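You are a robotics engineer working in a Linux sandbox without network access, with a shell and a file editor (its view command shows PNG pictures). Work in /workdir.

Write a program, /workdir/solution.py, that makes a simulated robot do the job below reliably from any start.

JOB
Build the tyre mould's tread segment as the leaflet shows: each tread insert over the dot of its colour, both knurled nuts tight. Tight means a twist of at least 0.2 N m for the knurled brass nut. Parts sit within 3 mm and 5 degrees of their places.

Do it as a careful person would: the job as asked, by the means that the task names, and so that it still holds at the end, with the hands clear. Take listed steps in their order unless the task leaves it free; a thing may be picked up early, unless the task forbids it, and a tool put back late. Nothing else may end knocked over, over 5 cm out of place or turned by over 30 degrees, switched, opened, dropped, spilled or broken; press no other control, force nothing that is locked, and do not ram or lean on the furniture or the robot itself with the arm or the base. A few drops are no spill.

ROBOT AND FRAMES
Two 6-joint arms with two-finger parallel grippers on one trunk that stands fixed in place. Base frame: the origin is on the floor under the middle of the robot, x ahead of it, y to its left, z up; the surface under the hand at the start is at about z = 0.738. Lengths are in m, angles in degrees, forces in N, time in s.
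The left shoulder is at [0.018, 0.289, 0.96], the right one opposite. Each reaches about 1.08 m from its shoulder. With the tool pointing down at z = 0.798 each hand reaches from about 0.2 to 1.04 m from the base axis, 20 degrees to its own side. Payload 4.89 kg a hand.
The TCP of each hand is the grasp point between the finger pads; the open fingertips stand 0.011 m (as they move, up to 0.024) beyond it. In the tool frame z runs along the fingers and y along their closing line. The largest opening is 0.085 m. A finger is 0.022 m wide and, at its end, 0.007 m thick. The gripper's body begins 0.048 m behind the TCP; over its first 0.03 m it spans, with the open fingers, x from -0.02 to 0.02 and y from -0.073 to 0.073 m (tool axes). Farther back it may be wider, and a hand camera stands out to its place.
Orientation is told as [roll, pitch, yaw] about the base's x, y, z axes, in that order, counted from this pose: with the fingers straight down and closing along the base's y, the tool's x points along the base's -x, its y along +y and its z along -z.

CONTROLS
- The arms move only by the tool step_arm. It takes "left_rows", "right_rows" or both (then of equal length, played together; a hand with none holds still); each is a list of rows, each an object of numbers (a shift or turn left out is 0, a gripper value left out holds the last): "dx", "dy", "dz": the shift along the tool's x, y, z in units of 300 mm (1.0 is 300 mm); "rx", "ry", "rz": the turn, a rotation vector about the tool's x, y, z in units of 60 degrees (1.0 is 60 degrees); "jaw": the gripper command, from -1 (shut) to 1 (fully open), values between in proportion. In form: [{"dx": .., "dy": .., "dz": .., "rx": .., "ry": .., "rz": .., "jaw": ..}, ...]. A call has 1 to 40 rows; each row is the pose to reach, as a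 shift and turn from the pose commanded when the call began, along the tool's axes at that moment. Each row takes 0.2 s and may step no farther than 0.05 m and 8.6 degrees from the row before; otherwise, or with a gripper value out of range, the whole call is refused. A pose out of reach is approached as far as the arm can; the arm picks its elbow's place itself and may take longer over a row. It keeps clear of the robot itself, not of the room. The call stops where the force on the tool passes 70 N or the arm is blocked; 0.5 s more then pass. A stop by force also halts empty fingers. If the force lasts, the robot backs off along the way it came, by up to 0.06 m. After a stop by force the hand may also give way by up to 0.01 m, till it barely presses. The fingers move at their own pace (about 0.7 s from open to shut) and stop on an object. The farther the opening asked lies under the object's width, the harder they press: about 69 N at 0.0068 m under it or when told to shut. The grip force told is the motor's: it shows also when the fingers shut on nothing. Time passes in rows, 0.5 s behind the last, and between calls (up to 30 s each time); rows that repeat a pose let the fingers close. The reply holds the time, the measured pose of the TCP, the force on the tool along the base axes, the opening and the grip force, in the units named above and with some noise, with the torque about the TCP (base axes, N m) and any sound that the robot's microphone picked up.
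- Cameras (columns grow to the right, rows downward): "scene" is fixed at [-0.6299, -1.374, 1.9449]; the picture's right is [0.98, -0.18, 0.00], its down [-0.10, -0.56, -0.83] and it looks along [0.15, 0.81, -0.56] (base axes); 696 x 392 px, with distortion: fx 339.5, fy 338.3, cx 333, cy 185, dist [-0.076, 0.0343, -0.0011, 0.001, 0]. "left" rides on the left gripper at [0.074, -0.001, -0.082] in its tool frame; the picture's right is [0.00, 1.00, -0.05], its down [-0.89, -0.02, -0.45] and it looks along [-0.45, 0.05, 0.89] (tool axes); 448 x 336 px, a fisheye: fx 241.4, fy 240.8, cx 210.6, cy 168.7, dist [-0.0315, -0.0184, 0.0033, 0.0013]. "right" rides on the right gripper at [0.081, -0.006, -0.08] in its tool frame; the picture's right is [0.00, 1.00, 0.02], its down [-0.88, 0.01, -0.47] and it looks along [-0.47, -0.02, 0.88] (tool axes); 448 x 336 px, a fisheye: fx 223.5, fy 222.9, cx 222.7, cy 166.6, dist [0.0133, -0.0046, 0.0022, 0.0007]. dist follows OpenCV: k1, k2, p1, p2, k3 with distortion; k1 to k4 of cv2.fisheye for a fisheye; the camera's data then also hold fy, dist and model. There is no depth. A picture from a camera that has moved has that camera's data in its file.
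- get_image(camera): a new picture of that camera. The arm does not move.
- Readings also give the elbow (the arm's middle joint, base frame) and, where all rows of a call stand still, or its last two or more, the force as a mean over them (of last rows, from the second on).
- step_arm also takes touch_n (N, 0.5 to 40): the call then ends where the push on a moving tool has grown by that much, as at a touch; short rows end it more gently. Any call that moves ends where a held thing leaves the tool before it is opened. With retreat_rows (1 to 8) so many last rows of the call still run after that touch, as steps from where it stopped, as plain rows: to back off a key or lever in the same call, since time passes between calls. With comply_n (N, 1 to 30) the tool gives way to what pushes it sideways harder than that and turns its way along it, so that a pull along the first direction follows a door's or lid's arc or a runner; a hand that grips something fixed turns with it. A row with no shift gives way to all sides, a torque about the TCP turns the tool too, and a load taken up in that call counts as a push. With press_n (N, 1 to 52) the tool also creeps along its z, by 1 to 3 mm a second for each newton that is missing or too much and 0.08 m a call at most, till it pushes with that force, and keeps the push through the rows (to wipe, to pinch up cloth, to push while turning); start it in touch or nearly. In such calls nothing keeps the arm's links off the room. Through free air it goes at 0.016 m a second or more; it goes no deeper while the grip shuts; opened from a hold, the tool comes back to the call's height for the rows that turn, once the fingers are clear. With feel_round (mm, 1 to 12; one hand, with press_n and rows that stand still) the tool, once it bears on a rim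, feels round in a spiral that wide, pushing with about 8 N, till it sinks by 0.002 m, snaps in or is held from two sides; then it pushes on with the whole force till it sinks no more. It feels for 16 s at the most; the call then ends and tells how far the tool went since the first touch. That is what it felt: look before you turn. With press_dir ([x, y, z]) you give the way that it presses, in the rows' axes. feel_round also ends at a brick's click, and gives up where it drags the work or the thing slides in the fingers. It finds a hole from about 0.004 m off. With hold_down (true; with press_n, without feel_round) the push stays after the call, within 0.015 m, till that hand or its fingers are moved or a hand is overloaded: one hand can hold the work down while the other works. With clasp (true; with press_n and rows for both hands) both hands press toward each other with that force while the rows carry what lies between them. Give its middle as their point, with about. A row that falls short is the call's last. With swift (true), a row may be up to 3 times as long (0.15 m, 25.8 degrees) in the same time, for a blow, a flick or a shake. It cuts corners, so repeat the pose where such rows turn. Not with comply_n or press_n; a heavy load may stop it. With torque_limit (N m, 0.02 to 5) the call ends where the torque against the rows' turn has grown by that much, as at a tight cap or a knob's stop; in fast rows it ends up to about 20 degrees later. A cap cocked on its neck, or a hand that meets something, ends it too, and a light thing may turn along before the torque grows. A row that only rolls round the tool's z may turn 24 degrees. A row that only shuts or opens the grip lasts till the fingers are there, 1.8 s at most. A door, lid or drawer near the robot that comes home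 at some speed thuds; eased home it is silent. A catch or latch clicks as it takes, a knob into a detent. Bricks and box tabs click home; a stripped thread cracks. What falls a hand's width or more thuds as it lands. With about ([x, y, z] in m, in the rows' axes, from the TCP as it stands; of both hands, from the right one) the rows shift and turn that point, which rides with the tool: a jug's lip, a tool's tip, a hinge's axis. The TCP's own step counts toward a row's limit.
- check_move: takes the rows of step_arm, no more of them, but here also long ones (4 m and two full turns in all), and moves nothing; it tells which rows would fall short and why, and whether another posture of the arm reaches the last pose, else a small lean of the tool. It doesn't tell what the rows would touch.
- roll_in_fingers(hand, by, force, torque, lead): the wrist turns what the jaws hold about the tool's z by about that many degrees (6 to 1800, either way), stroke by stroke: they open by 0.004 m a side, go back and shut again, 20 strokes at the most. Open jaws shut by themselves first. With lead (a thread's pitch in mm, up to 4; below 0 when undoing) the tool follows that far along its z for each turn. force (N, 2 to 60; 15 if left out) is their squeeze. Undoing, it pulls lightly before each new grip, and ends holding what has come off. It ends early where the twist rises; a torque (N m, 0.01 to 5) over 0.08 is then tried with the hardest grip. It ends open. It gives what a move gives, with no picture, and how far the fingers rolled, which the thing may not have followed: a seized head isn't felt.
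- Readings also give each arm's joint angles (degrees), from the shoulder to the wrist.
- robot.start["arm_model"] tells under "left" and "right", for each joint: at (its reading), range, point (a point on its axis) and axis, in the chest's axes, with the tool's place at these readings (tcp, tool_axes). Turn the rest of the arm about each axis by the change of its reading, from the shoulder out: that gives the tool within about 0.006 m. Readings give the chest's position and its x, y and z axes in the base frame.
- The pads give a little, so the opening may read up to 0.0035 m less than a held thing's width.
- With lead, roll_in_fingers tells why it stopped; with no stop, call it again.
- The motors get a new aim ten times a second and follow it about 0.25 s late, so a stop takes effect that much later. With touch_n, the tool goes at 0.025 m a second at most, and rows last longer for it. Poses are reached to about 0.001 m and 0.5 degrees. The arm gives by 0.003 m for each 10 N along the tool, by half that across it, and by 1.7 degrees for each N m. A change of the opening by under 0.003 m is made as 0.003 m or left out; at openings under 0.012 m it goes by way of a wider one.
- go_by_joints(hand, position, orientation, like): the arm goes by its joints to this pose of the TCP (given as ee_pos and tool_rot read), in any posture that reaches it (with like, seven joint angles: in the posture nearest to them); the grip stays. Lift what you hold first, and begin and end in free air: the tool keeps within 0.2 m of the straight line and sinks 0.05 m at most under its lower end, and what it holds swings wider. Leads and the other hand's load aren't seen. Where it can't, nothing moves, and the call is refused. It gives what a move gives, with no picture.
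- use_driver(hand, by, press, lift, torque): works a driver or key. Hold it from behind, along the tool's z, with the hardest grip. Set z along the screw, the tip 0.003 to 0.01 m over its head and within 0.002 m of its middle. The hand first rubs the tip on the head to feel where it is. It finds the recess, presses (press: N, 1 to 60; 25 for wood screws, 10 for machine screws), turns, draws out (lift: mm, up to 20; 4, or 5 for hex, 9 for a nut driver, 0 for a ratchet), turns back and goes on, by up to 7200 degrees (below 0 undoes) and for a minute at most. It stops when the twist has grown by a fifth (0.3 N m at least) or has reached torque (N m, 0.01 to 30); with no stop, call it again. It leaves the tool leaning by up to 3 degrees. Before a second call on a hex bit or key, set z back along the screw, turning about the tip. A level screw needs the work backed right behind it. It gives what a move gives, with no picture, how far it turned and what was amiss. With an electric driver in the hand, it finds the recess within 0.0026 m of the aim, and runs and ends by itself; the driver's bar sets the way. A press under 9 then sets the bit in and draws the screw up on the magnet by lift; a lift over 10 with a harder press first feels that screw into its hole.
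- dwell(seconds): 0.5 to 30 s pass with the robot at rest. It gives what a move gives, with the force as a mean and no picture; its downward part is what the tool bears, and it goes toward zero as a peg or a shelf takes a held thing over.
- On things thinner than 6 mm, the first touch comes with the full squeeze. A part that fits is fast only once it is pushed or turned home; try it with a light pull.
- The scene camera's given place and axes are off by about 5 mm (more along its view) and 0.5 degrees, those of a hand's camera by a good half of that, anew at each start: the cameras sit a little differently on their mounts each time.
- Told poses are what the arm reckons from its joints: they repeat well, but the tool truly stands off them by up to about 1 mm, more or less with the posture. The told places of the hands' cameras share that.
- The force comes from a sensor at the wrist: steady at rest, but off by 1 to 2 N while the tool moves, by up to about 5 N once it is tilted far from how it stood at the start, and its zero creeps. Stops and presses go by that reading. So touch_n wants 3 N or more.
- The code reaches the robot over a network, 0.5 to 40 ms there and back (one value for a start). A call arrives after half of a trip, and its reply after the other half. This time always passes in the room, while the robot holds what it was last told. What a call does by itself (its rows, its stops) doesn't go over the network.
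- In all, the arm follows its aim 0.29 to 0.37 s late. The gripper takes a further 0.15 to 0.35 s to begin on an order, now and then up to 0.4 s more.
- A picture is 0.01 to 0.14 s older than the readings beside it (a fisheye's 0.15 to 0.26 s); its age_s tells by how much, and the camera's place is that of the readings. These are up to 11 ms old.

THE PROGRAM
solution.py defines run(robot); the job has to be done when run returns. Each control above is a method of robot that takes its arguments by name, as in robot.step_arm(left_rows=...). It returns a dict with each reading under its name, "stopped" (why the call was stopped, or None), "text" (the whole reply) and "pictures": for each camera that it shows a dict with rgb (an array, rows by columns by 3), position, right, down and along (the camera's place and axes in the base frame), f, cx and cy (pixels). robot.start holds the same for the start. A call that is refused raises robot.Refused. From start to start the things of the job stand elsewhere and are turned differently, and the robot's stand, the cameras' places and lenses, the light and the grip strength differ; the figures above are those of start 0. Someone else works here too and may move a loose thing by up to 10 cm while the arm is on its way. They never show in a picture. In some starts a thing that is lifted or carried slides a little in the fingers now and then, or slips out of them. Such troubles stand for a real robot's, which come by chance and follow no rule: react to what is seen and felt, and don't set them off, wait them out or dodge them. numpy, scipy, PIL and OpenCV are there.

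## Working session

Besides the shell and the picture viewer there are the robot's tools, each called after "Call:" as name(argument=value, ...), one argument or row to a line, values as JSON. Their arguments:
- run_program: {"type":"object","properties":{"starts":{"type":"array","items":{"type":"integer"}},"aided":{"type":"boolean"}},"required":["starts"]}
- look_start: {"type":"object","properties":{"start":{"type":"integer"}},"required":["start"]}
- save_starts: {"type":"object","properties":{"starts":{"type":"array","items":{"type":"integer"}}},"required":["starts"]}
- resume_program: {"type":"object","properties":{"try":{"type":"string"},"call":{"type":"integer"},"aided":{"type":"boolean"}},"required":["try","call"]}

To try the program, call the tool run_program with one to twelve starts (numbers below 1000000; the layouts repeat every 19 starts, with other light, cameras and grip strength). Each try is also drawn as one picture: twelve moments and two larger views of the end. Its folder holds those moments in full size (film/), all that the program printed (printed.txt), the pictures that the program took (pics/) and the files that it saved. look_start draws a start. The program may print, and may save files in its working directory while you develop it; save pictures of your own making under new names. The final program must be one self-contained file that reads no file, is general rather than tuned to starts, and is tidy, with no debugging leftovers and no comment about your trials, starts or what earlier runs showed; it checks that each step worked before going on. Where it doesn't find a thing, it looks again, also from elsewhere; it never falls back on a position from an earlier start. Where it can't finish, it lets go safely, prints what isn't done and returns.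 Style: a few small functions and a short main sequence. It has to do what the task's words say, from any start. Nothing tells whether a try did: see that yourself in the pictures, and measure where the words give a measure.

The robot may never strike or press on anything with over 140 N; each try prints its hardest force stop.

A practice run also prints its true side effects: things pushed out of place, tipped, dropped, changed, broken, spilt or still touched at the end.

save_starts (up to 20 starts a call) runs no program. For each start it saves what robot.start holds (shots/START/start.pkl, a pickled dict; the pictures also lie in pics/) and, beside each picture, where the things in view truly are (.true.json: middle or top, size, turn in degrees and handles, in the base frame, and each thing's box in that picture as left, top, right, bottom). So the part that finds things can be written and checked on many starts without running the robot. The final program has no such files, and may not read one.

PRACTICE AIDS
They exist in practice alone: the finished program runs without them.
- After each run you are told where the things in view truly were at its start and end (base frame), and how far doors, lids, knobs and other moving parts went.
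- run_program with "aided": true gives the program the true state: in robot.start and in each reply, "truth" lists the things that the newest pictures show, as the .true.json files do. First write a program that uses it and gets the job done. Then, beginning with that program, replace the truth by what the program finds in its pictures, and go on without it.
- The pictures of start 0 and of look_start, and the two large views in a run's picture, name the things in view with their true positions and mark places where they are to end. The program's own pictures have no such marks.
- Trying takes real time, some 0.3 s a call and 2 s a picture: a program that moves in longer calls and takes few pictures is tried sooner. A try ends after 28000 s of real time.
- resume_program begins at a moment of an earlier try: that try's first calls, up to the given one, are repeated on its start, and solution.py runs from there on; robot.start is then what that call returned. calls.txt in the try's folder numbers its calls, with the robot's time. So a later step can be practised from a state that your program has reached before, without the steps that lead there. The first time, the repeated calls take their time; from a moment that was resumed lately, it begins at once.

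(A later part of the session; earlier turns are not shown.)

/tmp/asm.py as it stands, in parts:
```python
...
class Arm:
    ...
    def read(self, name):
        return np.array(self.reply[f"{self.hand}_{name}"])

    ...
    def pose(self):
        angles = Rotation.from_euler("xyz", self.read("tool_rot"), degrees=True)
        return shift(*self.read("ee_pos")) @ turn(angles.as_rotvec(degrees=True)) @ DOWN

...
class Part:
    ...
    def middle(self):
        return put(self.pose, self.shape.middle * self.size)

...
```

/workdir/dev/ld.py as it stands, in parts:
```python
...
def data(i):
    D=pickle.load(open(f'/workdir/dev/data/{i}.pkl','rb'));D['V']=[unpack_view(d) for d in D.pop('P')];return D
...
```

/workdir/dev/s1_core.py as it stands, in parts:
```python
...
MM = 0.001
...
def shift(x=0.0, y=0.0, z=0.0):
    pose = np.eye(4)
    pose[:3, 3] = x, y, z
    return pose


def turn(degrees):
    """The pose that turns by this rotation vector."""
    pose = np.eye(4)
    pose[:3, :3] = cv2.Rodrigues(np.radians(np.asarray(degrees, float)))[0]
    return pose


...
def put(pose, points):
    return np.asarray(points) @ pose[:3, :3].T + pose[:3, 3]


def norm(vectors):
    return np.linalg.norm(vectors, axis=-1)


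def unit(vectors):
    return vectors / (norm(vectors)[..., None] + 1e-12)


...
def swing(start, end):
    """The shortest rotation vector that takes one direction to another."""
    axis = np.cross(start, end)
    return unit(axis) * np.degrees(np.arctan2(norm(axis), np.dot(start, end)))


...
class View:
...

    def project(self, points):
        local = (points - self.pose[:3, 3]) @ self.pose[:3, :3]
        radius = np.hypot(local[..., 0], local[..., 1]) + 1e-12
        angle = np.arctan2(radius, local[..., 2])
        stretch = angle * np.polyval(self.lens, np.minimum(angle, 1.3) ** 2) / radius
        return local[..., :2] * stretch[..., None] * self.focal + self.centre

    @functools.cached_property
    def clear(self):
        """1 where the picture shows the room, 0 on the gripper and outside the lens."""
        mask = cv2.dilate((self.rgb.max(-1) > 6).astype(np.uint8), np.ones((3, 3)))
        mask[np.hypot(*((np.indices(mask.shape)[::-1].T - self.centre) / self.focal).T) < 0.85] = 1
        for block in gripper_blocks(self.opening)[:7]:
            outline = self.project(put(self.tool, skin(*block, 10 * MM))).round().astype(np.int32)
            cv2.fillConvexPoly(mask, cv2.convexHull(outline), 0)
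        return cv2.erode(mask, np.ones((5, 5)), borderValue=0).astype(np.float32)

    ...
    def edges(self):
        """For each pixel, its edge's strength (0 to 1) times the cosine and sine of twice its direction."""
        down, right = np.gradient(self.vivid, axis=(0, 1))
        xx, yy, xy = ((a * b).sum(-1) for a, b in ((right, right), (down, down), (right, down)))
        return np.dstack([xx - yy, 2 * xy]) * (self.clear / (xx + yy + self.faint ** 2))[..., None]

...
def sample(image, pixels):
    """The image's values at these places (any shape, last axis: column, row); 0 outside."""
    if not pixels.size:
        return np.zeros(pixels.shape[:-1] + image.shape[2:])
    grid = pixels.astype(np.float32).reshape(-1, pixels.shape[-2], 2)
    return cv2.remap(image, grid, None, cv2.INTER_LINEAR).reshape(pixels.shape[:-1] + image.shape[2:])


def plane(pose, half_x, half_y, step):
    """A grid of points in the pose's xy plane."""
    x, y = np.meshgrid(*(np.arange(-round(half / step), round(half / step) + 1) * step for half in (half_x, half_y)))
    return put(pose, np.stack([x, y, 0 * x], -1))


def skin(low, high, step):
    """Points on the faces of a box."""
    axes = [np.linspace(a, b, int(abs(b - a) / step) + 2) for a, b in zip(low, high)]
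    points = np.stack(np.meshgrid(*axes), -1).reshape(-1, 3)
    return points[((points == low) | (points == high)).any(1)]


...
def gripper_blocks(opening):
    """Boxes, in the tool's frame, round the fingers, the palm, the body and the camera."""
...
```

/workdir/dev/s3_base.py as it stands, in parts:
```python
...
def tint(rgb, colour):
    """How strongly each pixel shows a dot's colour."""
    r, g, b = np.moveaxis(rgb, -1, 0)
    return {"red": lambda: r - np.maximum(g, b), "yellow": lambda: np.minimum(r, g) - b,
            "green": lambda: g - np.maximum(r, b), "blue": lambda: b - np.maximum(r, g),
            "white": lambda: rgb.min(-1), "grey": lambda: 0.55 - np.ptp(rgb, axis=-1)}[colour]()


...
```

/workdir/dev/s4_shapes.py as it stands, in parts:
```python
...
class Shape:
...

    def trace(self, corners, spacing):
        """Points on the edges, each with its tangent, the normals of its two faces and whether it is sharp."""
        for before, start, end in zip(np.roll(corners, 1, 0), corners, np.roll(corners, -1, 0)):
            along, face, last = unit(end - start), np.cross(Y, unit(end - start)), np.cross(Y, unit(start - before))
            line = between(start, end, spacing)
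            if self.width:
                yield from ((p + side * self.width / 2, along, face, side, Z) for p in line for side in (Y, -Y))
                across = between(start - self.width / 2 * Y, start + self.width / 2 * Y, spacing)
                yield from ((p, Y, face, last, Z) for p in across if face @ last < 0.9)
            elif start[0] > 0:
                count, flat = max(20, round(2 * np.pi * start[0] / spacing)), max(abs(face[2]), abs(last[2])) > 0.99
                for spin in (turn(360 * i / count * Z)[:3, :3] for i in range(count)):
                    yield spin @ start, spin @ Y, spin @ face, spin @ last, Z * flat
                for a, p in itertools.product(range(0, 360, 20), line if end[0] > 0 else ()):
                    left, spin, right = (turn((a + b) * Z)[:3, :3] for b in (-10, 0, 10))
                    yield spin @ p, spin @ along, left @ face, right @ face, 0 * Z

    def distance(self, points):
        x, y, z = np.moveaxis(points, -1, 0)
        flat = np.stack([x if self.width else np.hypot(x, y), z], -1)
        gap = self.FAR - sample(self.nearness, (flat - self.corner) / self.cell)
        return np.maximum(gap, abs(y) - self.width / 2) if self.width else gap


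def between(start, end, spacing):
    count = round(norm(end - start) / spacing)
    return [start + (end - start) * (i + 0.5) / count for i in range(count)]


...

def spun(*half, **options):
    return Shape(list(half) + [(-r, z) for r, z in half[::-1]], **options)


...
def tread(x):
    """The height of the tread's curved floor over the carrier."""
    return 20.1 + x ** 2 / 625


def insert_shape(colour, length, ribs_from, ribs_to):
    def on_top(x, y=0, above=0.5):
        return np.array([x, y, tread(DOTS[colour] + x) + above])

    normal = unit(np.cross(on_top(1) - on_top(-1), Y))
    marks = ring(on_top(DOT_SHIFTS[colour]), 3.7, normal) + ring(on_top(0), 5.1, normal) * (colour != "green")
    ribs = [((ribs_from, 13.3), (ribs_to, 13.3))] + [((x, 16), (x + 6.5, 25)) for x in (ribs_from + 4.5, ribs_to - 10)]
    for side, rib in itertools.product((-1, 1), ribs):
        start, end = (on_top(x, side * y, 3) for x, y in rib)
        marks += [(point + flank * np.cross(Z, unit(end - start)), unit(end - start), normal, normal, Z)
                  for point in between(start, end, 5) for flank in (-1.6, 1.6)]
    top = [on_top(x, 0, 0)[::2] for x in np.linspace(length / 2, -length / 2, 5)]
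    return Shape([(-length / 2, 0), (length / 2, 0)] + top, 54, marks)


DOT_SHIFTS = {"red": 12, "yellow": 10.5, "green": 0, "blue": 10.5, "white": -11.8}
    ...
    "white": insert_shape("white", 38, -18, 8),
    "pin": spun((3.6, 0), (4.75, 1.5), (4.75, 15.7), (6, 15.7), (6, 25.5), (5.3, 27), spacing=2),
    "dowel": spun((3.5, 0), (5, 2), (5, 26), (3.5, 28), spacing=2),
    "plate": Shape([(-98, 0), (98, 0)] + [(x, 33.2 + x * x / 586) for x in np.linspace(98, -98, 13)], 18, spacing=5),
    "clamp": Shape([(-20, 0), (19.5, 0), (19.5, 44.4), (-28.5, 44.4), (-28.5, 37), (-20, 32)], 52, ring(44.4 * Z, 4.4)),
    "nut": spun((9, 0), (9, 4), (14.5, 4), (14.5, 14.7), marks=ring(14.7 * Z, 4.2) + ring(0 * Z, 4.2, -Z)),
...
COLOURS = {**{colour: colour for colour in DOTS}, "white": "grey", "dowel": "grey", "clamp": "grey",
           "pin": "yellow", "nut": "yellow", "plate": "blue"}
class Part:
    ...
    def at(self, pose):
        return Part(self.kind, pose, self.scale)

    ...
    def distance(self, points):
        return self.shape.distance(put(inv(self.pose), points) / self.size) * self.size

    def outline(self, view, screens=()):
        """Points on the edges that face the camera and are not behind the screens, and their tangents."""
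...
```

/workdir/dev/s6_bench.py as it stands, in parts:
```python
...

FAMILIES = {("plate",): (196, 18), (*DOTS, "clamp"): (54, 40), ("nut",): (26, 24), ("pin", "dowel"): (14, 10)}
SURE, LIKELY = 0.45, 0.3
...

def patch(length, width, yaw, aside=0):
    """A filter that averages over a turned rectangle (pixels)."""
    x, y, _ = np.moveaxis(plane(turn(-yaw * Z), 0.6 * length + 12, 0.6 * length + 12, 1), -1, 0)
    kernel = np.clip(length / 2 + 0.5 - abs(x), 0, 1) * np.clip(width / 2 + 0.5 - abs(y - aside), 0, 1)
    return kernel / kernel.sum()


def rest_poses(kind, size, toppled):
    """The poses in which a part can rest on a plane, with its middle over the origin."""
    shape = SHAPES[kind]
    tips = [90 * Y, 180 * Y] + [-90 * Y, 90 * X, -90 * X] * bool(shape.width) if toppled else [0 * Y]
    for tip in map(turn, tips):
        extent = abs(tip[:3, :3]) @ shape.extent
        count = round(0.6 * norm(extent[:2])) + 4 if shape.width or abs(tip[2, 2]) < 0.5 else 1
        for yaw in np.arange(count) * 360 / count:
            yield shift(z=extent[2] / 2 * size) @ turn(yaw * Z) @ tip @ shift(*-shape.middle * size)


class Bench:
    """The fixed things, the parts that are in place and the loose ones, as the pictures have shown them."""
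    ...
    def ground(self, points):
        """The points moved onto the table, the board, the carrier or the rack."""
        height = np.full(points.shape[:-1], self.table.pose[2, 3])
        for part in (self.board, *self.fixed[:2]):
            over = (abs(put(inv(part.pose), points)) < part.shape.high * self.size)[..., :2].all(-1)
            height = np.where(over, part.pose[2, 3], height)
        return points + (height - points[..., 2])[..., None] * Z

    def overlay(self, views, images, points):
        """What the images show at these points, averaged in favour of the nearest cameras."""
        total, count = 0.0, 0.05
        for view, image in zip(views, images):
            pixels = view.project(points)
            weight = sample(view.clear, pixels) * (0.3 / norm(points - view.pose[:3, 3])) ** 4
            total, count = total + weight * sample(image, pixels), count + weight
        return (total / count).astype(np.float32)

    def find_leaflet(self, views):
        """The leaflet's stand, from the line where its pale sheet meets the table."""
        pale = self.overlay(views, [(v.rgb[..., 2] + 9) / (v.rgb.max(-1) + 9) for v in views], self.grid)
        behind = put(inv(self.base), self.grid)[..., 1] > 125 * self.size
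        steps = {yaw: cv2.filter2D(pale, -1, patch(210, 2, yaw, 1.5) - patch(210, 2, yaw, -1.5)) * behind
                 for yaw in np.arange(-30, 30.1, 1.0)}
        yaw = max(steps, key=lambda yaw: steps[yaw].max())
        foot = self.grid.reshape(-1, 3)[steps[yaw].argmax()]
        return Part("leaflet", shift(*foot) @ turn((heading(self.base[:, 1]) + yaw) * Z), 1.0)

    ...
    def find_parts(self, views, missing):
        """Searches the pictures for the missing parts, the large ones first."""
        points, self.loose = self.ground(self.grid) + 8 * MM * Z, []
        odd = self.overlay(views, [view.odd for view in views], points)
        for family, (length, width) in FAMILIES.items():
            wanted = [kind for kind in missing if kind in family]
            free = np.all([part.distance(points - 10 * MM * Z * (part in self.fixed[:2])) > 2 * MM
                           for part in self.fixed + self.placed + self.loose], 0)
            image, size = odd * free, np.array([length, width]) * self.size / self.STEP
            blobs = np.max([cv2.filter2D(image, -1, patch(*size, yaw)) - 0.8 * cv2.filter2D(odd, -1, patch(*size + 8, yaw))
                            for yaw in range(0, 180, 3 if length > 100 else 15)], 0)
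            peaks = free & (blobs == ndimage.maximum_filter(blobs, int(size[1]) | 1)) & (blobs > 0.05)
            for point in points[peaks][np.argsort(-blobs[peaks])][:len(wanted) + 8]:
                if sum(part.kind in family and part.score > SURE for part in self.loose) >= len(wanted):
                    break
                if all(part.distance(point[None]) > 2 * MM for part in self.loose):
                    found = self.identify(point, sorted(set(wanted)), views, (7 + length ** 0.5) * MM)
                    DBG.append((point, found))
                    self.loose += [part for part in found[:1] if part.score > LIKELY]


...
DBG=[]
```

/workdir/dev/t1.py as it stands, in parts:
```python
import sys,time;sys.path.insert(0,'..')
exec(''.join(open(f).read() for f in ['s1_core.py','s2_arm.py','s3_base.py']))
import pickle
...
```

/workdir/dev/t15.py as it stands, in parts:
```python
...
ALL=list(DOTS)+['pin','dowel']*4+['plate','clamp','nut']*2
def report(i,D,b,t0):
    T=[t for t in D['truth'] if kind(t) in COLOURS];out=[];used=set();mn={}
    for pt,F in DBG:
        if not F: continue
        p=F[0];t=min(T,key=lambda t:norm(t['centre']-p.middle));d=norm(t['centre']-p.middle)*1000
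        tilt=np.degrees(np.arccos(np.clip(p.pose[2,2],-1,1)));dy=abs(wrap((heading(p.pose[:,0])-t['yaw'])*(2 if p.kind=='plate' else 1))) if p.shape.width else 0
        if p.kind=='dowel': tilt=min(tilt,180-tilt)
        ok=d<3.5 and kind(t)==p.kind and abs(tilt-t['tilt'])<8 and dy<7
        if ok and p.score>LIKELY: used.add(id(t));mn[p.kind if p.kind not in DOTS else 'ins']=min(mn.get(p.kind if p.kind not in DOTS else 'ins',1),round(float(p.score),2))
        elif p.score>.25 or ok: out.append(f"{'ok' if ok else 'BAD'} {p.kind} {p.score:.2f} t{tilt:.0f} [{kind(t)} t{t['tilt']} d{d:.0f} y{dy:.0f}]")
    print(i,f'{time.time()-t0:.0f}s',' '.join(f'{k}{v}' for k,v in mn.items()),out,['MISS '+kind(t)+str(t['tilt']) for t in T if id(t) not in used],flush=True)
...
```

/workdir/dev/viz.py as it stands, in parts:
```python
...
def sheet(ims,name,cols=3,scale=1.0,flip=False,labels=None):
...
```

View /workdir/v/a.png

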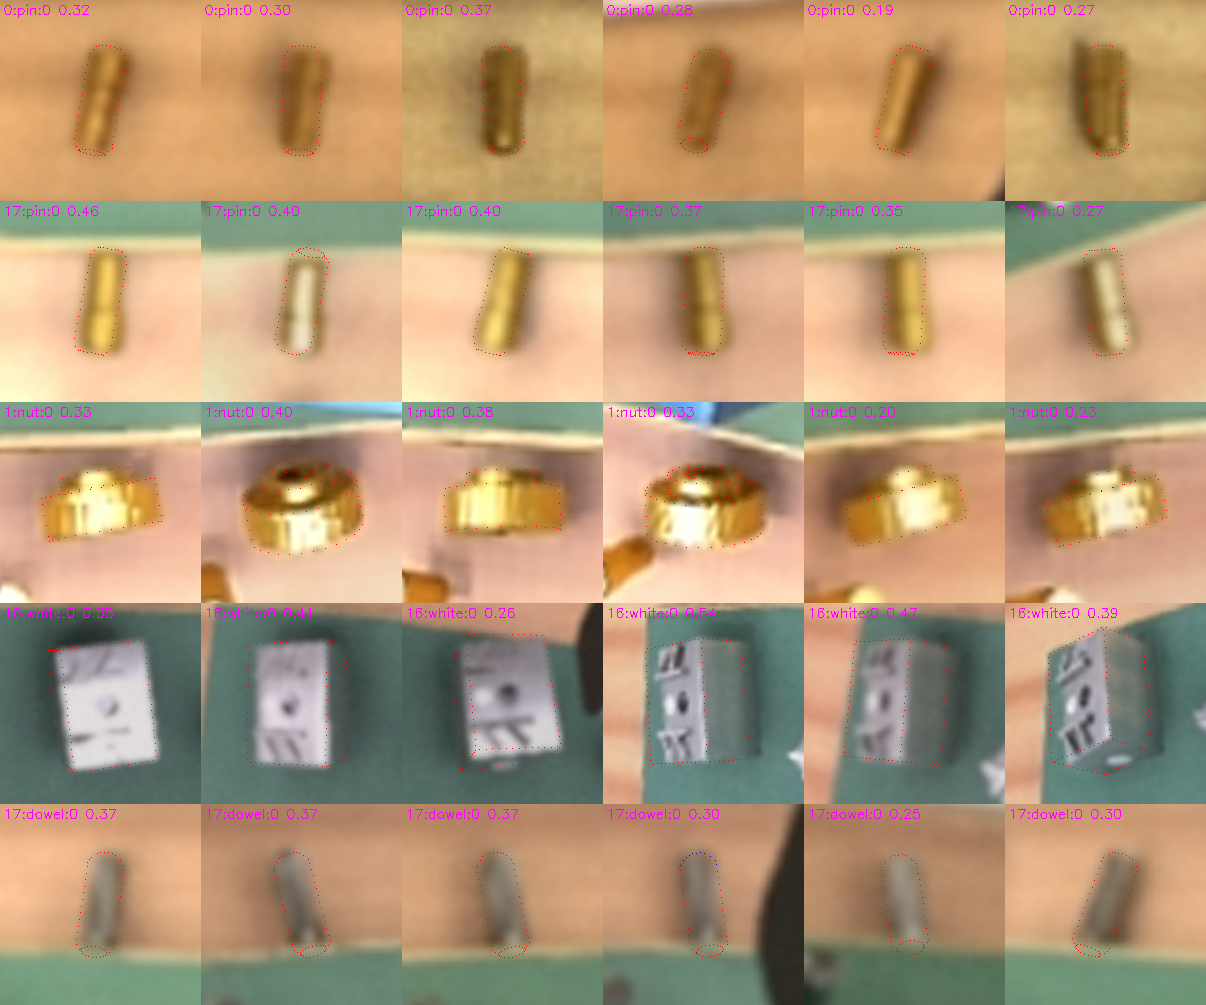

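```bash
cd /workdir/dev; python - <<'E'
s=open('s4_shapes.py').read()
a=s.index('    def trace');b=s.index('    def distance(self, points):\n        x, y, z')
s=s[:a]+'''    def trace(self, corners, spacing):
        """Pieces of the edges: middle, span, the normals of the two faces and whether the edge is sharp."""
        for before, start, end in zip(np.roll(corners, 1, 0), corners, np.roll(corners, -1, 0)):
            face, last = np.cross(Y, unit(end - start)), np.cross(Y, unit(start - before))
            line = pieces(start, end, spacing)
            if self.width:
                yield from ((p + side * self.width / 2, span, face, side, Z) for p, span in line for side in (Y, -Y))
                across = pieces(start - self.width / 2 * Y, start + self.width / 2 * Y, spacing)
                yield from ((p, span, face, last, Z) for p, span in across if face @ last < 0.9)
            elif start[0] > 0:
                sharp = max(abs(face[2]), abs(last[2])) > 0.99 and np.cross(last, face)[1] < 0
                for spin in (turn(a * Z)[:3, :3] for a in range(0, 360, 15)):
                    yield spin @ start, spin @ Y * start[0] * np.radians(15), spin @ face, spin @ last, Z * sharp
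                for a, (p, span) in itertools.product(range(0, 360, 20), line if end[0] > 0 else ()):
                    left, spin, right = (turn((a + b) * Z)[:3, :3] for b in (-10, 0, 10))
                    yield spin @ p, spin @ span, left @ face, right @ face, 0 * Z

'''+s[b:]
a=s.index('def between');b=s.index('def spun')
s=s[:a]+'''def pieces(start, end, spacing):
    count = round(norm(end - start) / spacing)
    return [(start + (end - start) * (i + 0.5) / count, (end - start) / count) for i in range(count)]


def ring(centre, radius, normal=Z):
    """The edge of a hole or a dot."""
    spins = [(turn(swing(Z, normal)) @ turn(a * Z))[:3, :3] * radius for a in range(0, 360, 30)]
    return [(centre + spin @ X, spin @ Y * np.radians(30), normal, normal, Z) for spin in spins]


'''+s[b:]
s=s.replace('''[(point + flank * np.cross(Z, unit(end - start)), unit(end - start), normal, normal, Z)
                  for point in between(start, end, 5) for flank in (-1.6, 1.6)]''','''[(point + flank * np.cross(Z, unit(span)), span / 2, normal, normal, Z)
                  for point, span in pieces(start, end, 5) for flank in (-1.6, 1.6)]
    marks += ring(14 * Y, 3.2, -Z) + ring(-18 * Y, 3.2, -Z)''')
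s=s.replace('spun((3.6, 0), (4.75, 1.5), (4.75, 15.7), (6, 15.7), (6, 25.5), (5.3, 27), spacing=2)','spun((3.6, 0), (4.8, 1.5), (4.8, 15.7), (6, 15.7), (6, 25.5), (5.3, 27), spacing=2)')
s=s.replace('spun((3.5, 0), (5, 2), (5, 26), (3.5, 28), spacing=2)','spun((3.5, 0), (5, 2.5), (5, 25.5), (3.5, 28), spacing=2)')
s=s.replace("52, ring(44.4 * Z, 4.4)),","52,\n                   ring(44.4 * Z, 4.4) + ring(0 * Z, 4.4, -Z)),")
open('s4_shapes.py','w').write(s)
E
cat > s5_fit.py <<'E'
# ---------------------------------------------------------------- matching shapes to pictures

def traced(view, points, tangents):
    """Where pieces of edges fall in the picture, their normals there and their lengths."""
    pixels = view.project(points)
    spans = view.project(points + 0.1 * MM * tangents) - pixels
    return pixels, unit(spans)[..., ::-1] * [1, -1], 10 * norm(spans)


def agreement(edges, pixels, normals, lengths):
    """The length along which the picture's edges follow these pieces."""
    c, s = normals.T
    wanted = (np.stack([c * c - s * s, 2 * c * s]) * lengths).T.astype(np.float32)
    return sample(edges, pixels).reshape(pixels.shape[:-2] + (-1,)) @ wanted.ravel()


def slide(part, views, shifts):
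    """The part at that one of the shifts where its edges agree best with the pictures."""
    total, length = np.zeros(len(shifts)), 20
    for view in views:
        points, tangents = part.outline(view)
        points, tangents = (a[::len(points) // 110 + 1] for a in (points, tangents))
        pixels, normals, lengths = traced(view, points, tangents)
        slopes = (view.project(points + MM * np.eye(3)[:, None]) - pixels) / MM
        moved = pixels.astype(np.float32) + np.tensordot(shifts.astype(np.float32), slopes.astype(np.float32), 1)
        total, length = total + agreement(view.wide_edges, moved, normals, lengths), length + lengths.sum()
    best = part.at(shift(*shifts[total.argmax()]) @ part.pose)
    best.score = total.max() / length
    return best


def colour_miss(part, views):
    """How much the pictures lack the colour of the part's top, or of its dot (0 to 1)."""
    mark = part.middle + Z * (part.points[:, 2].max() - part.middle[2]) * (0.3 if part.kind == "plate" else 0.9)
    mark = mark + part.pose[:3, 1] * 9 * MM * (part.kind in ("nut", "clamp"))
    if part.kind in DOTS:
        x = DOT_SHIFTS[part.kind]
        mark = put(part.pose, np.array([x, 0, tread(DOTS[part.kind] + x)]) * part.size)
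        views = [view for view in views if unit(view.pose[:3, 3] - mark) @ part.pose[:3, 2] > 0.25]
    spots = [(view, view.project(mark + 1.5 * MM * np.array([X, Y, -X, -Y]))) for view in views]
    colours = [c for view, pixels in spots for c in sample(view.rgb, pixels)[sample(view.clear, pixels) > 0.5]]
    if not colours:
        return 0.6
    colour = np.average(np.log(np.add(colours, 10)), 0, np.clip(255 - np.min(colours, 1), 1, 80))
    return np.clip(1 - tint(colour, COLOURS[part.kind]) / 0.3, 0, 1)


def likeness(part, views, others=()):
    """How well the pictures show the part: up to 1 for its edges, less where its colour is missing."""
    total, length = 0.0, 20
    for view in views:
        pixels, normals, lengths = traced(view, *part.outline(view, [part, *others]))
        total += agreement(view.edges, pixels, normals, lengths)
        length += sample(view.clear, pixels) @ lengths
    return total / length - 0.2 * colour_miss(part, views)


def edge_misses(part, view, others, within):
    """For each piece of edge: the way to the picture's edge (px), its trust and how a move of the part changes it."""
    points, tangents = part.outline(view, [part, *others])
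    if not len(points):
        return np.zeros((0, 8))
    pixels, normals, lengths = traced(view, points, tangents)
    steps = np.arange(-within - 0.5, within + 0.6, 0.25)
    lines, steps = pixels[:, None] + steps[:, None] * normals[:, None], steps[2:-2]
    colours = sum(sample(view.vivid, lines + a * normals[:, None, ::-1] * [1, -1]) for a in (-1, 0, 1)) / 3
    change = norm(colours[:, 4:] - colours[:, :-4]) / (sample(view.faint, pixels)[:, None] + 1e-3)
    peaks = (change == ndimage.maximum_filter1d(change, 7, axis=1)) & (abs(steps) < within)
    trust = peaks * sample(view.clear, lines[:, 2:-2]) * change ** 2 / (1 + change ** 2)
    best = np.arange(len(points)), (trust * change ** 0.5 * np.exp(-(steps / within) ** 2)).argmax(1)
    crest = np.maximum(change - 0.8 * change[best][:, None], 0) * (abs(steps - steps[best[1], None]) < 1.1)
    slopes = 10 * ((view.project(points + 0.1 * MM * np.eye(3)[:, None]) - pixels) * normals).sum(-1).T
    turns = np.cross((points - part.middle) / MM, slopes) * np.radians(1)
    return np.column_stack([crest @ steps / (crest.sum(1) + 1e-9), trust[best] * lengths / 3, slopes, turns])


def fit(part, views, freedom, axes=np.eye(3), others=(), reaches=(4, 3, 3, 2, 2)):
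    """The part moved onto the pictures' edges. freedom: its likely shifts (mm) and turns (degrees) on the axes."""
    basis, moved = np.kron(np.eye(2), axes) * freedom, np.zeros(6)
    for within in reaches:
        rows = np.vstack([edge_misses(part, view, others, within) for view in views])
        misses, trust, slopes, step = rows[:, 0], rows[:, 1], rows[:, 2:] @ basis, np.zeros(6)
        for tolerance in np.geomspace(within, 0.25 * within, 6):
            weighted = slopes.T * trust / (1 + ((misses - slopes @ step) / tolerance) ** 2) ** 2
            step = np.linalg.solve(weighted @ slopes + np.eye(6), weighted @ misses - moved)
        moved, step = moved + step, basis @ step
        part = part.at(shift(*part.middle + step[:3] * MM) @ turn(step[3:]) @ shift(*-part.middle) @ part.pose)
    part.score = likeness(part, views, others)
    return part


E
python - <<'E'
s=open('s6_bench.py').read()
s=s.replace('''FAMILIES = {("plate",): (196, 18), (*DOTS, "clamp"): (54, 40), ("nut",): (26, 24), ("pin", "dowel"): (14, 10)}''','''FAMILIES = {("plate",): (196, 20, 20), (*DOTS, "clamp"): (56, 44, 15), ("nut",): (26, 24, 8), ("pin", "dowel"): (14, 10, 8)}''')
a=s.index('        points, self.loose = self.ground');b=s.index('            peaks = free')
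s=s[:a]+'''        ground, self.loose = self.ground(self.grid), []
        for family, (length, width, height) in FAMILIES.items():
            wanted, points = [kind for kind in missing if kind in family], ground + height * MM * Z
            odd = self.overlay(views, [view.odd for view in views], points)
            free = np.all([part.distance(points - 20 * MM * Z * (part in self.fixed[:2])) > 2 * MM
                           for part in self.fixed + self.placed + self.loose], 0)
            image, size = odd * free, np.array([length, width]) * self.size / self.STEP
            blobs = np.max([cv2.filter2D(image, -1, patch(*size, yaw) - 0.7 * patch(*size + 8, yaw))
                            for yaw in range(0, 180, 3 if length > 100 else 15)], 0)
'''+s[b:]
s=s.replace("(7 + length ** 0.5) * MM","min(0.3 * length + 4, 22) * MM")
open('s6_bench.py','w').write(s)
s=open('t15.py').read()
s=s.replace("ok=d<3.5","ok=d<4.6").replace("d{d:.0f} y{dy:.0f}]","d{d:.0f} y{dy:.0f} s{norm((pt-t['centre'])[:2])*1000:.0f}]").replace("p.score>.25","p.score>.3")
open('t15.py','w').write(s)
E
cat > all.sh <<'E'
export OMP_NUM_THREADS=1 OPENBLAS_NUM_THREADS=1; python $1 0 2 4 6 8 10 12 14 16 18 >/tmp/o1 2>&1 & python $1 1 3 5 7 9 11 13 15 17 >/tmp/o2 2>&1; wait; cat /tmp/o1 /tmp/o2
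E
bash all.sh t15.py
```

```text
Traceback (most recent call last):
  File "/workdir/dev/t15.py", line 23, in <module>
    b.find_parts(V,ALL);report(i,D,b,t0)
    ~~~~~~~~~~~~^^^^^^^
  File "/workdir/dev/s6_bench.py", line 111, in find_parts
    blobs = np.max([cv2.filter2D(image, -1, patch(*size, yaw) - 0.7 * patch(*size + 8, yaw))
                                            ~~~~~~~~~~~~~~~~~~^~~~~~~~~~~~~~~~~~~~~~~~~~~~~
ValueError: operands could not be broadcast together with shapes (137,137) (147,147) 
Traceback (most recent call last):
  File "/workdir/dev/t15.py", line 23, in <module>
    b.find_parts(V,ALL);report(i,D,b,t0)
    ~~~~~~~~~~~~^^^^^^^
  File "/workdir/dev/s6_bench.py", line 111, in find_parts
    blobs = np.max([cv2.filter2D(image, -1, patch(*size, yaw) - 0.7 * patch(*size + 8, yaw))
                                            ~~~~~~~~~~~~~~~~~~^~~~~~~~~~~~~~~~~~~~~~~~~~~~~
ValueError: operands could not be broadcast together with shapes (141,141) (151,151) 
```

```bash
cd /workdir/dev; python - <<'E'
s=open('s6_bench.py').read()
a=s.index('def patch');b=s.index('def rest_poses')
s=s[:a]+'''def mean_over(image, length, width, yaw, aside=0):
    """At each pixel, the image's mean over a turned rectangle of this size (pixels)."""
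    x, y, _ = np.moveaxis(plane(turn(-yaw * Z), 0.75 * length, 0.75 * length, 1), -1, 0)
    kernel = np.clip(length / 2 + 0.5 - abs(x), 0, 1) * np.clip(width / 2 + 0.5 - abs(y - aside), 0, 1)
    return cv2.filter2D(image, -1, kernel / kernel.sum())


'''+s[b:]
s=s.replace("cv2.filter2D(pale, -1, patch(210, 2, yaw, 1.5) - patch(210, 2, yaw, -1.5))","(mean_over(pale, 210, 2, yaw, 1.5) - mean_over(pale, 210, 2, yaw, -1.5))")
s=s.replace("cv2.filter2D(image, -1, patch(*size, yaw) - 0.7 * patch(*size + 8, yaw))","mean_over(image, *size, yaw) - 0.7 * mean_over(image, *size + 8, yaw)")
open('s6_bench.py','w').write(s)
E
bash all.sh t15.py
```

```text
0 38s plate0.88 ins0.54 clamp0.74 nut0.8 pin0.42 ['BAD plate 0.30 t8 [dowel t0 d72 y60 s71]', 'BAD plate 0.33 t80 [dowel t0 d92 y75 s94]', 'BAD red 0.44 t0 [red t13 d6 y1 s9]', 'BAD clamp 0.31 t180 [red t13 d286 y101 s268]', 'BAD dowel 0.40 t90 [plate t7 d29 y0 s12]', 'BAD pin 0.46 t180 [pin t0 d1 y0 s1]', 'BAD dowel 0.39 t0 [clamp t0 d26 y0 s18]', 'BAD dowel 0.30 t84 [yellow t0 d29 y0 s32]', 'BAD pin 0.46 t180 [pin t0 d1 y0 s1]', 'BAD dowel 0.32 t90 [plate t7 d44 y0 s39]'] ['MISS red13', 'MISS pin0', 'MISS pin0', 'MISS dowel0', 'MISS dowel0', 'MISS dowel0', 'MISS dowel0']
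2 19s plate0.84 ins0.54 clamp0.7 nut0.7 pin0.49 ['BAD plate 0.34 t90 [dowel t0 d102 y99 s97]', 'BAD plate 0.47 t10 [pin t0 d99 y179 s100]', 'BAD dowel 0.31 t90 [plate t0 d38 y0 s41]', 'BAD dowel 0.33 t90 [clamp t0 d33 y0 s32]', 'BAD dowel 0.32 t66 [green t15 d29 y0 s33]'] ['MISS dowel0', 'MISS dowel0', 'MISS dowel0', 'MISS dowel0', 'MISS plate0']
4 21s plate0.82 ins0.52 clamp0.67 nut0.85 pin0.57 [] ['MISS pin0', 'MISS pin0', 'MISS dowel0', 'MISS dowel0', 'MISS dowel0', 'MISS dowel0', 'MISS nut0']
6 43s ins0.5 clamp0.66 nut0.87 pin0.56 ['BAD green 0.32 t90 [nut t0 d65 y160 s62]', 'BAD green 0.33 t90 [plate t0 d69 y141 s70]', 'BAD green 0.32 t90 [pin t0 d42 y101 s39]', 'BAD green 0.32 t90 [plate t0 d69 y20 s72]', 'BAD nut 0.37 t87 [clamp t0 d27 y0 s20]', 'BAD nut 0.46 t66 [red t0 d17 y0 s19]', 'BAD dowel 0.35 t90 [plate t0 d76 y0 s73]'] ['MISS pin0', 'MISS dowel0', 'MISS dowel0', 'MISS dowel0', 'MISS dowel90', 'MISS plate0', 'MISS plate0', 'MISS nut0']
leaflet [-2.  8. -0.  0.]
8 32s ins0.52 clamp0.7 nut0.79 pin0.52 ['BAD plate 0.46 t91 [dowel t0 d113 y6 s93]', 'BAD plate 0.30 t96 [dowel t0 d214 y6 s210]', 'BAD blue 0.35 t90 [plate t0 d69 y125 s69]', 'BAD dowel 0.55 t80 [clamp t23 d24 y0 s20]', 'BAD pin 0.71 t180 [nut t0 d5 y0 s7]', 'BAD dowel 0.46 t84 [green t0 d24 y0 s22]', 'BAD dowel 0.46 t90 [red t0 d142 y0 s133]', 'BAD dowel 0.53 t90 [clamp t23 d34 y0 s27]', 'BAD dowel 0.41 t0 [pin t0 d2 y0 s1]', 'BAD dowel 0.34 t90 [red t0 d128 y0 s119]'] ['MISS pin0', 'MISS pin0', 'MISS dowel0', 'MISS dowel0', 'MISS dowel0', 'MISS dowel0', 'MISS plate0', 'MISS plate0']
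leaflet [-1.  7. -1.  0.]
10 25s plate0.8 clamp0.73 ins0.53 nut0.77 pin0.49 ['BAD plate 0.32 t91 [pin t0 d63 y45 s45]', 'BAD red 0.33 t90 [clamp t0 d146 y159 s147]', 'BAD nut 0.42 t0 [clamp t27 d32 y0 s33]', 'BAD nut 0.33 t90 [clamp t0 d28 y0 s38]', 'BAD dowel 0.31 t90 [pin t0 d76 y0 s80]'] ['MISS dowel0', 'MISS dowel0', 'MISS dowel0', 'MISS dowel0']
12 27s ins0.5 clamp0.69 nut0.71 pin0.42 ['BAD plate 0.32 t94 [dowel t0 d188 y96 s175]', 'BAD plate 0.44 t95 [clamp t0 d121 y156 s101]', 'BAD blue 0.34 t90 [dowel t0 d59 y131 s60]', 'BAD green 0.34 t90 [nut t29 d68 y85 s68]', 'BAD green 0.30 t90 [plate t0 d68 y2 s70]', 'BAD green 0.32 t90 [dowel t0 d57 y108 s52]', 'BAD dowel 0.31 t90 [dowel t0 d53 y0 s58]', 'BAD dowel 0.31 t90 [dowel t0 d42 y0 s37]', 'BAD dowel 0.58 t0 [pin t0 d1 y0 s2]', 'BAD dowel 0.41 t90 [green t0 d179 y0 s172]'] ['MISS pin0', 'MISS dowel0', 'MISS dowel0', 'MISS dowel0', 'MISS dowel0', 'MISS plate0', 'MISS plate0', 'MISS nut0']
14 19s plate0.86 ins0.52 clamp0.74 nut0.84 pin0.48 ['BAD plate 0.37 t94 [clamp t0 d143 y2 s119]', 'BAD plate 0.31 t95 [red t0 d184 y58 s169]', 'BAD yellow 0.35 t79 [nut t26 d17 y133 s7]', 'BAD nut 0.51 t66 [clamp t0 d23 y0 s26]', 'BAD dowel 0.40 t66 [plate t7 d26 y0 s3]', 'BAD dowel 0.33 t90 [nut t0 d114 y0 s112]', 'BAD pin 0.51 t180 [pin t0 d1 y0 s1]', 'BAD dowel 0.30 t90 [nut t0 d112 y0 s110]', 'BAD dowel 0.31 t90 [plate t0 d46 y0 s48]', 'BAD pin 0.39 t90 [nut t26 d15 y0 s12]'] ['MISS pin0', 'MISS dowel0', 'MISS dowel0', 'MISS dowel0', 'MISS dowel0', 'MISS nut26']
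16 21s plate0.85 clamp0.68 ins0.48 nut0.87 pin0.5 ['BAD plate 0.38 t92 [green t0 d175 y102 s162]', 'BAD plate 0.40 t10 [dowel t0 d112 y36 s105]', 'BAD plate 0.40 t92 [dowel t0 d172 y55 s154]', 'BAD clamp 0.45 t180 [red t0 d9 y0 s27]', 'BAD dowel 0.38 t90 [plate t0 d18 y0 s16]', 'BAD dowel 0.34 t90 [plate t0 d40 y0 s39]', 'BAD dowel 0.41 t90 [pin t0 d57 y0 s53]', 'BAD dowel 0.45 t90 [plate t0 d41 y0 s34]', 'BAD dowel 0.47 t0 [clamp t0 d23 y0 s29]', 'BAD dowel 0.32 t90 [pin t0 d54 y0 s57]', 'BAD dowel 0.41 t90 [pin t0 d57 y0 s63]', 'BAD pin 0.50 t180 [pin t0 d1 y0 s0]', 'BAD dowel 0.36 t0 [clamp t0 d29 y0 s18]'] ['MISS red0', 'MISS pin0', 'MISS pin0', 'MISS dowel0', 'MISS dowel0', 'MISS dowel0', 'MISS dowel0']
leaflet [-1. -6.  0.  1.]
18 29s ins0.59 clamp0.72 nut0.81 pin0.51 ['BAD plate 0.47 t90 [pin t0 d80 y97 s64]', 'BAD plate 0.31 t93 [pin t0 d73 y179 s54]', 'BAD plate 0.37 t90 [green t0 d186 y163 s164]', 'BAD red 0.42 t0 [red t13 d7 y2 s11]', 'BAD nut 0.78 t0 [pin t0 d46 y0 s44]', 'BAD dowel 0.48 t0 [clamp t0 d24 y0 s23]', 'BAD dowel 0.32 t90 [clamp t0 d30 y0 s22]'] ['MISS red13', 'MISS yellow0', 'MISS dowel0', 'MISS dowel0', 'MISS dowel0', 'MISS dowel0', 'MISS plate0', 'MISS plate0']
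1 30s ins0.54 clamp0.75 nut0.4 pin0.51 ['BAD plate 0.37 t95 [dowel t90 d94 y19 s80]', 'BAD blue 0.37 t90 [dowel t0 d53 y121 s52]', 'BAD green 0.33 t90 [plate t0 d71 y64 s69]', 'BAD green 0.31 t90 [white t0 d69 y18 s63]', 'BAD dowel 0.34 t90 [plate t0 d81 y0 s83]', 'BAD pin 0.53 t180 [pin t0 d1 y0 s1]', 'BAD dowel 0.35 t90 [white t0 d29 y0 s27]'] ['MISS pin0', 'MISS dowel0', 'MISS dowel90', 'MISS dowel0', 'MISS dowel0', 'MISS plate0', 'MISS plate0']
3 36s plate0.8 ins0.54 clamp0.76 nut0.74 pin0.55 ['BAD plate 0.38 t88 [dowel t0 d96 y90 s88]', 'BAD plate 0.45 t90 [dowel t0 d70 y90 s58]', 'BAD red 0.39 t0 [red t13 d8 y2 s11]', 'BAD white 0.32 t90 [green t0 d214 y117 s217]', 'BAD blue 0.32 t90 [green t0 d244 y139 s262]', 'BAD dowel 0.33 t90 [pin t0 d57 y0 s57]', 'BAD dowel 0.43 t90 [plate t0 d64 y0 s54]', 'BAD dowel 0.33 t90 [pin t0 d49 y0 s51]', 'BAD dowel 0.35 t90 [pin t0 d58 y0 s62]', 'BAD dowel 0.44 t90 [blue t0 d119 y0 s111]'] ['MISS red13', 'MISS pin0', 'MISS pin0', 'MISS pin0', 'MISS dowel0', 'MISS dowel0', 'MISS dowel0', 'MISS dowel0']
5 35s ins0.58 clamp0.69 nut0.72 pin0.46 ['BAD plate 0.45 t90 [pin t0 d74 y25 s57]', 'BAD plate 0.46 t90 [pin t0 d139 y25 s122]', 'BAD green 0.32 t90 [dowel t0 d50 y104 s46]', 'BAD dowel 0.39 t90 [red t0 d210 y0 s205]', 'BAD dowel 0.60 t90 [pin t0 d62 y0 s55]', 'BAD dowel 0.55 t90 [pin t0 d62 y0 s54]', 'BAD dowel 0.37 t90 [red t0 d208 y0 s199]', 'BAD dowel 0.53 t90 [pin t0 d59 y0 s53]'] ['MISS green21', 'MISS pin0', 'MISS dowel0', 'MISS dowel0', 'MISS dowel0', 'MISS dowel0', 'MISS plate10', 'MISS plate0', 'MISS nut0']
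7 20s plate0.86 ins0.58 clamp0.71 nut0.77 pin0.5 ['BAD plate 0.35 t90 [dowel t0 d66 y106 s53]', 'BAD plate 0.36 t96 [dowel t0 d105 y58 s84]', 'BAD nut 0.78 t0 [pin t0 d100 y0 s97]', 'BAD dowel 0.34 t89 [green t0 d31 y0 s34]', 'BAD dowel 0.40 t90 [plate t8 d77 y0 s76]', 'BAD dowel 0.32 t90 [red t0 d32 y0 s32]'] ['MISS dowel0', 'MISS dowel0', 'MISS dowel0', 'MISS dowel0']
9 26s ins0.55 clamp0.67 nut0.78 pin0.35 dowel0.71 ['BAD plate 0.45 t94 [pin t0 d157 y86 s134]', 'BAD plate 0.32 t95 [clamp t0 d157 y59 s140]', 'BAD plate 0.33 t90 [clamp t0 d115 y56 s93]', 'BAD green 0.31 t90 [white t0 d62 y157 s55]'] ['MISS pin0', 'MISS dowel0', 'MISS dowel0', 'MISS dowel0', 'MISS plate0', 'MISS plate0', 'MISS nut0']
leaflet [-2.  8.  0.  0.]
11 35s clamp0.68 ins0.55 pin0.58 ['BAD plate 0.43 t7 [dowel t0 d83 y24 s70]', 'BAD plate 0.30 t90 [pin t0 d127 y42 s103]', 'BAD plate 0.32 t90 [pin t0 d146 y42 s125]', 'BAD blue 0.41 t90 [plate t0 d68 y71 s67]', 'BAD white 0.34 t90 [green t0 d249 y102 s246]', 'BAD green 0.35 t90 [plate t0 d68 y8 s71]', 'BAD nut 0.39 t90 [red t0 d21 y0 s10]', 'BAD nut 0.39 t90 [green t0 d285 y0 s287]', 'BAD dowel 0.63 t90 [red t0 d26 y0 s21]', 'BAD dowel 0.50 t90 [clamp t14 d29 y0 s30]', 'BAD dowel 0.47 t90 [pin t0 d205 y0 s205]', 'BAD dowel 0.41 t90 [green t0 d193 y0 s184]', 'BAD dowel 0.50 t90 [dowel t0 d110 y0 s109]', 'BAD dowel 0.36 t90 [clamp t14 d36 y0 s33]', 'BAD dowel 0.36 t65 [red t0 d31 y0 s22]'] ['MISS pin0', 'MISS pin0', 'MISS dowel0', 'MISS dowel0', 'MISS dowel0', 'MISS dowel0', 'MISS plate0', 'MISS plate0', 'MISS nut0', 'MISS nut0']
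13 27s plate0.87 clamp0.71 ins0.6 nut0.73 pin0.52 dowel0.47 ['BAD plate 0.36 t89 [red t0 d139 y102 s113]', 'BAD plate 0.35 t90 [pin t0 d121 y51 s105]', 'BAD plate 0.50 t90 [pin t0 d125 y51 s124]'] ['MISS pin0', 'MISS dowel0', 'MISS dowel90', 'MISS dowel0', 'MISS plate7']
15 18s plate0.88 clamp0.73 ins0.5 nut0.79 pin0.57 ['BAD plate 0.47 t10 [pin t0 d90 y149 s85]', 'BAD plate 0.41 t96 [pin t0 d75 y149 s58]', 'BAD pin 0.49 t180 [pin t0 d1 y0 s2]'] ['MISS pin0', 'MISS dowel0', 'MISS dowel0', 'MISS dowel0', 'MISS dowel0', 'MISS plate0']
17 24s plate0.76 clamp0.7 ins0.53 nut0.69 pin0.42 ['BAD plate 0.32 t0 [dowel t90 d52 y6 s39]', 'BAD nut 0.32 t90 [clamp t0 d32 y0 s38]', 'BAD dowel 0.39 t0 [plate t0 d87 y0 s91]', 'BAD dowel 0.52 t0 [clamp t0 d24 y0 s25]', 'BAD dowel 0.34 t90 [clamp t0 d30 y0 s24]', 'BAD dowel 0.31 t90 [clamp t0 d28 y0 s21]', 'BAD dowel 0.36 t81 [clamp t0 d45 y0 s42]'] ['MISS red20', 'MISS pin86', 'MISS dowel90', 'MISS dowel0', 'MISS dowel0', 'MISS dowel0']
```

```bash
cd /workdir/dev; python - <<'E'
s=open('s1_core.py').read()
a=s.index("        for block in gripper_blocks(self.opening)[:7]");b=s.index("    @functools.cached_property\n    def vivid")
s=s[:a]+'''        return self.blank(mask, [put(self.tool, skin(*block, 10 * MM)) for block in gripper_blocks(self.opening)[:7]])

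    def blank(self, mask, clouds):
        """The mask with 0 on and just around these clouds of points."""
        mask = mask.astype(np.float32)
        for points in clouds:
            cv2.fillConvexPoly(mask, cv2.convexHull(self.project(points).round().astype(np.int32)), 0)
        return cv2.erode(mask, np.ones((5, 5)), borderValue=0)

'''+s[b:]
open('s1_core.py','w').write(s)
s=open('s6_bench.py').read()
a=s.index('    def overlay');b=s.index('    def find_leaflet')
s=s[:a]+s[b:]
s=s.replace('def mean_over','''def overlay(views, images, points, known=()):
    """What the images show at these points, where no known part hides them; the nearest cameras count most."""
    total, count = 0.0, 0.2
    for view, image in zip(views, images):
        pixels, clear = view.project(points), view.blank(view.clear, [part.points for part in known])
        weight = sample(clear, pixels) * (0.3 / norm(points - view.pose[:3, 3])) ** 4
        total, count = total + weight * sample(image, pixels), count + weight
    return (total / count).astype(np.float32)


def mean_over''').replace('self.overlay','overlay')
a=s.index('            odd = overlay');b=s.index('            for point in points[peaks]')
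s=s[:a]+'''            odd = overlay(views, [view.odd for view in views], points, self.fixed + self.placed + self.loose)
            size = np.array([length, width]) * self.size / self.STEP
            blobs = np.max([mean_over(odd, *size, yaw) - 0.7 * mean_over(odd, *size + 8, yaw)
                            for yaw in range(0, 180, 3 if length > 100 else 15)], 0)
            peaks = (blobs == ndimage.maximum_filter(blobs, int(size[1]) | 1)) & (blobs > 0.03)
            DBM.append(odd)
'''+s[b:]
s=s.replace('DBG=[]','DBG=[];DBM=[]')
open('s6_bench.py','w').write(s)
E
cat > t17.py <<'E'
from t15 import *
ims=[]
for i in map(int,sys.argv[1:]):
    D=data(i);t0=time.time();b=Bench(D['B'],D['k']);V=[v for v in D['V'] if v.tag=='survey'];DBG.clear();DBM.clear()
    b.fixed.append(b.find_leaflet(V));b.find_parts(V,ALL);report(i,D,b,t0);ims+=[m[::-1]*255 for m in (DBM[0],DBM[3])]
sheet(ims,'a',2)
E
python t17.py 11 5
```

```text
11 15s plate0.84 ins0.55 clamp0.68 nut0.71 pin0.58 [] ['MISS dowel0', 'MISS dowel0', 'MISS dowel0', 'MISS dowel0']
5 15s plate0.85 ins0.49 clamp0.69 nut0.72 pin0.39 dowel0.53 ['BAD dowel 0.30 t90 [plate t10 d35 y0 s28]', 'BAD dowel 0.32 t90 [clamp t0 d29 y0 s29]', 'BAD dowel 0.32 t90 [dowel t0 d42 y0 s41]'] []
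```

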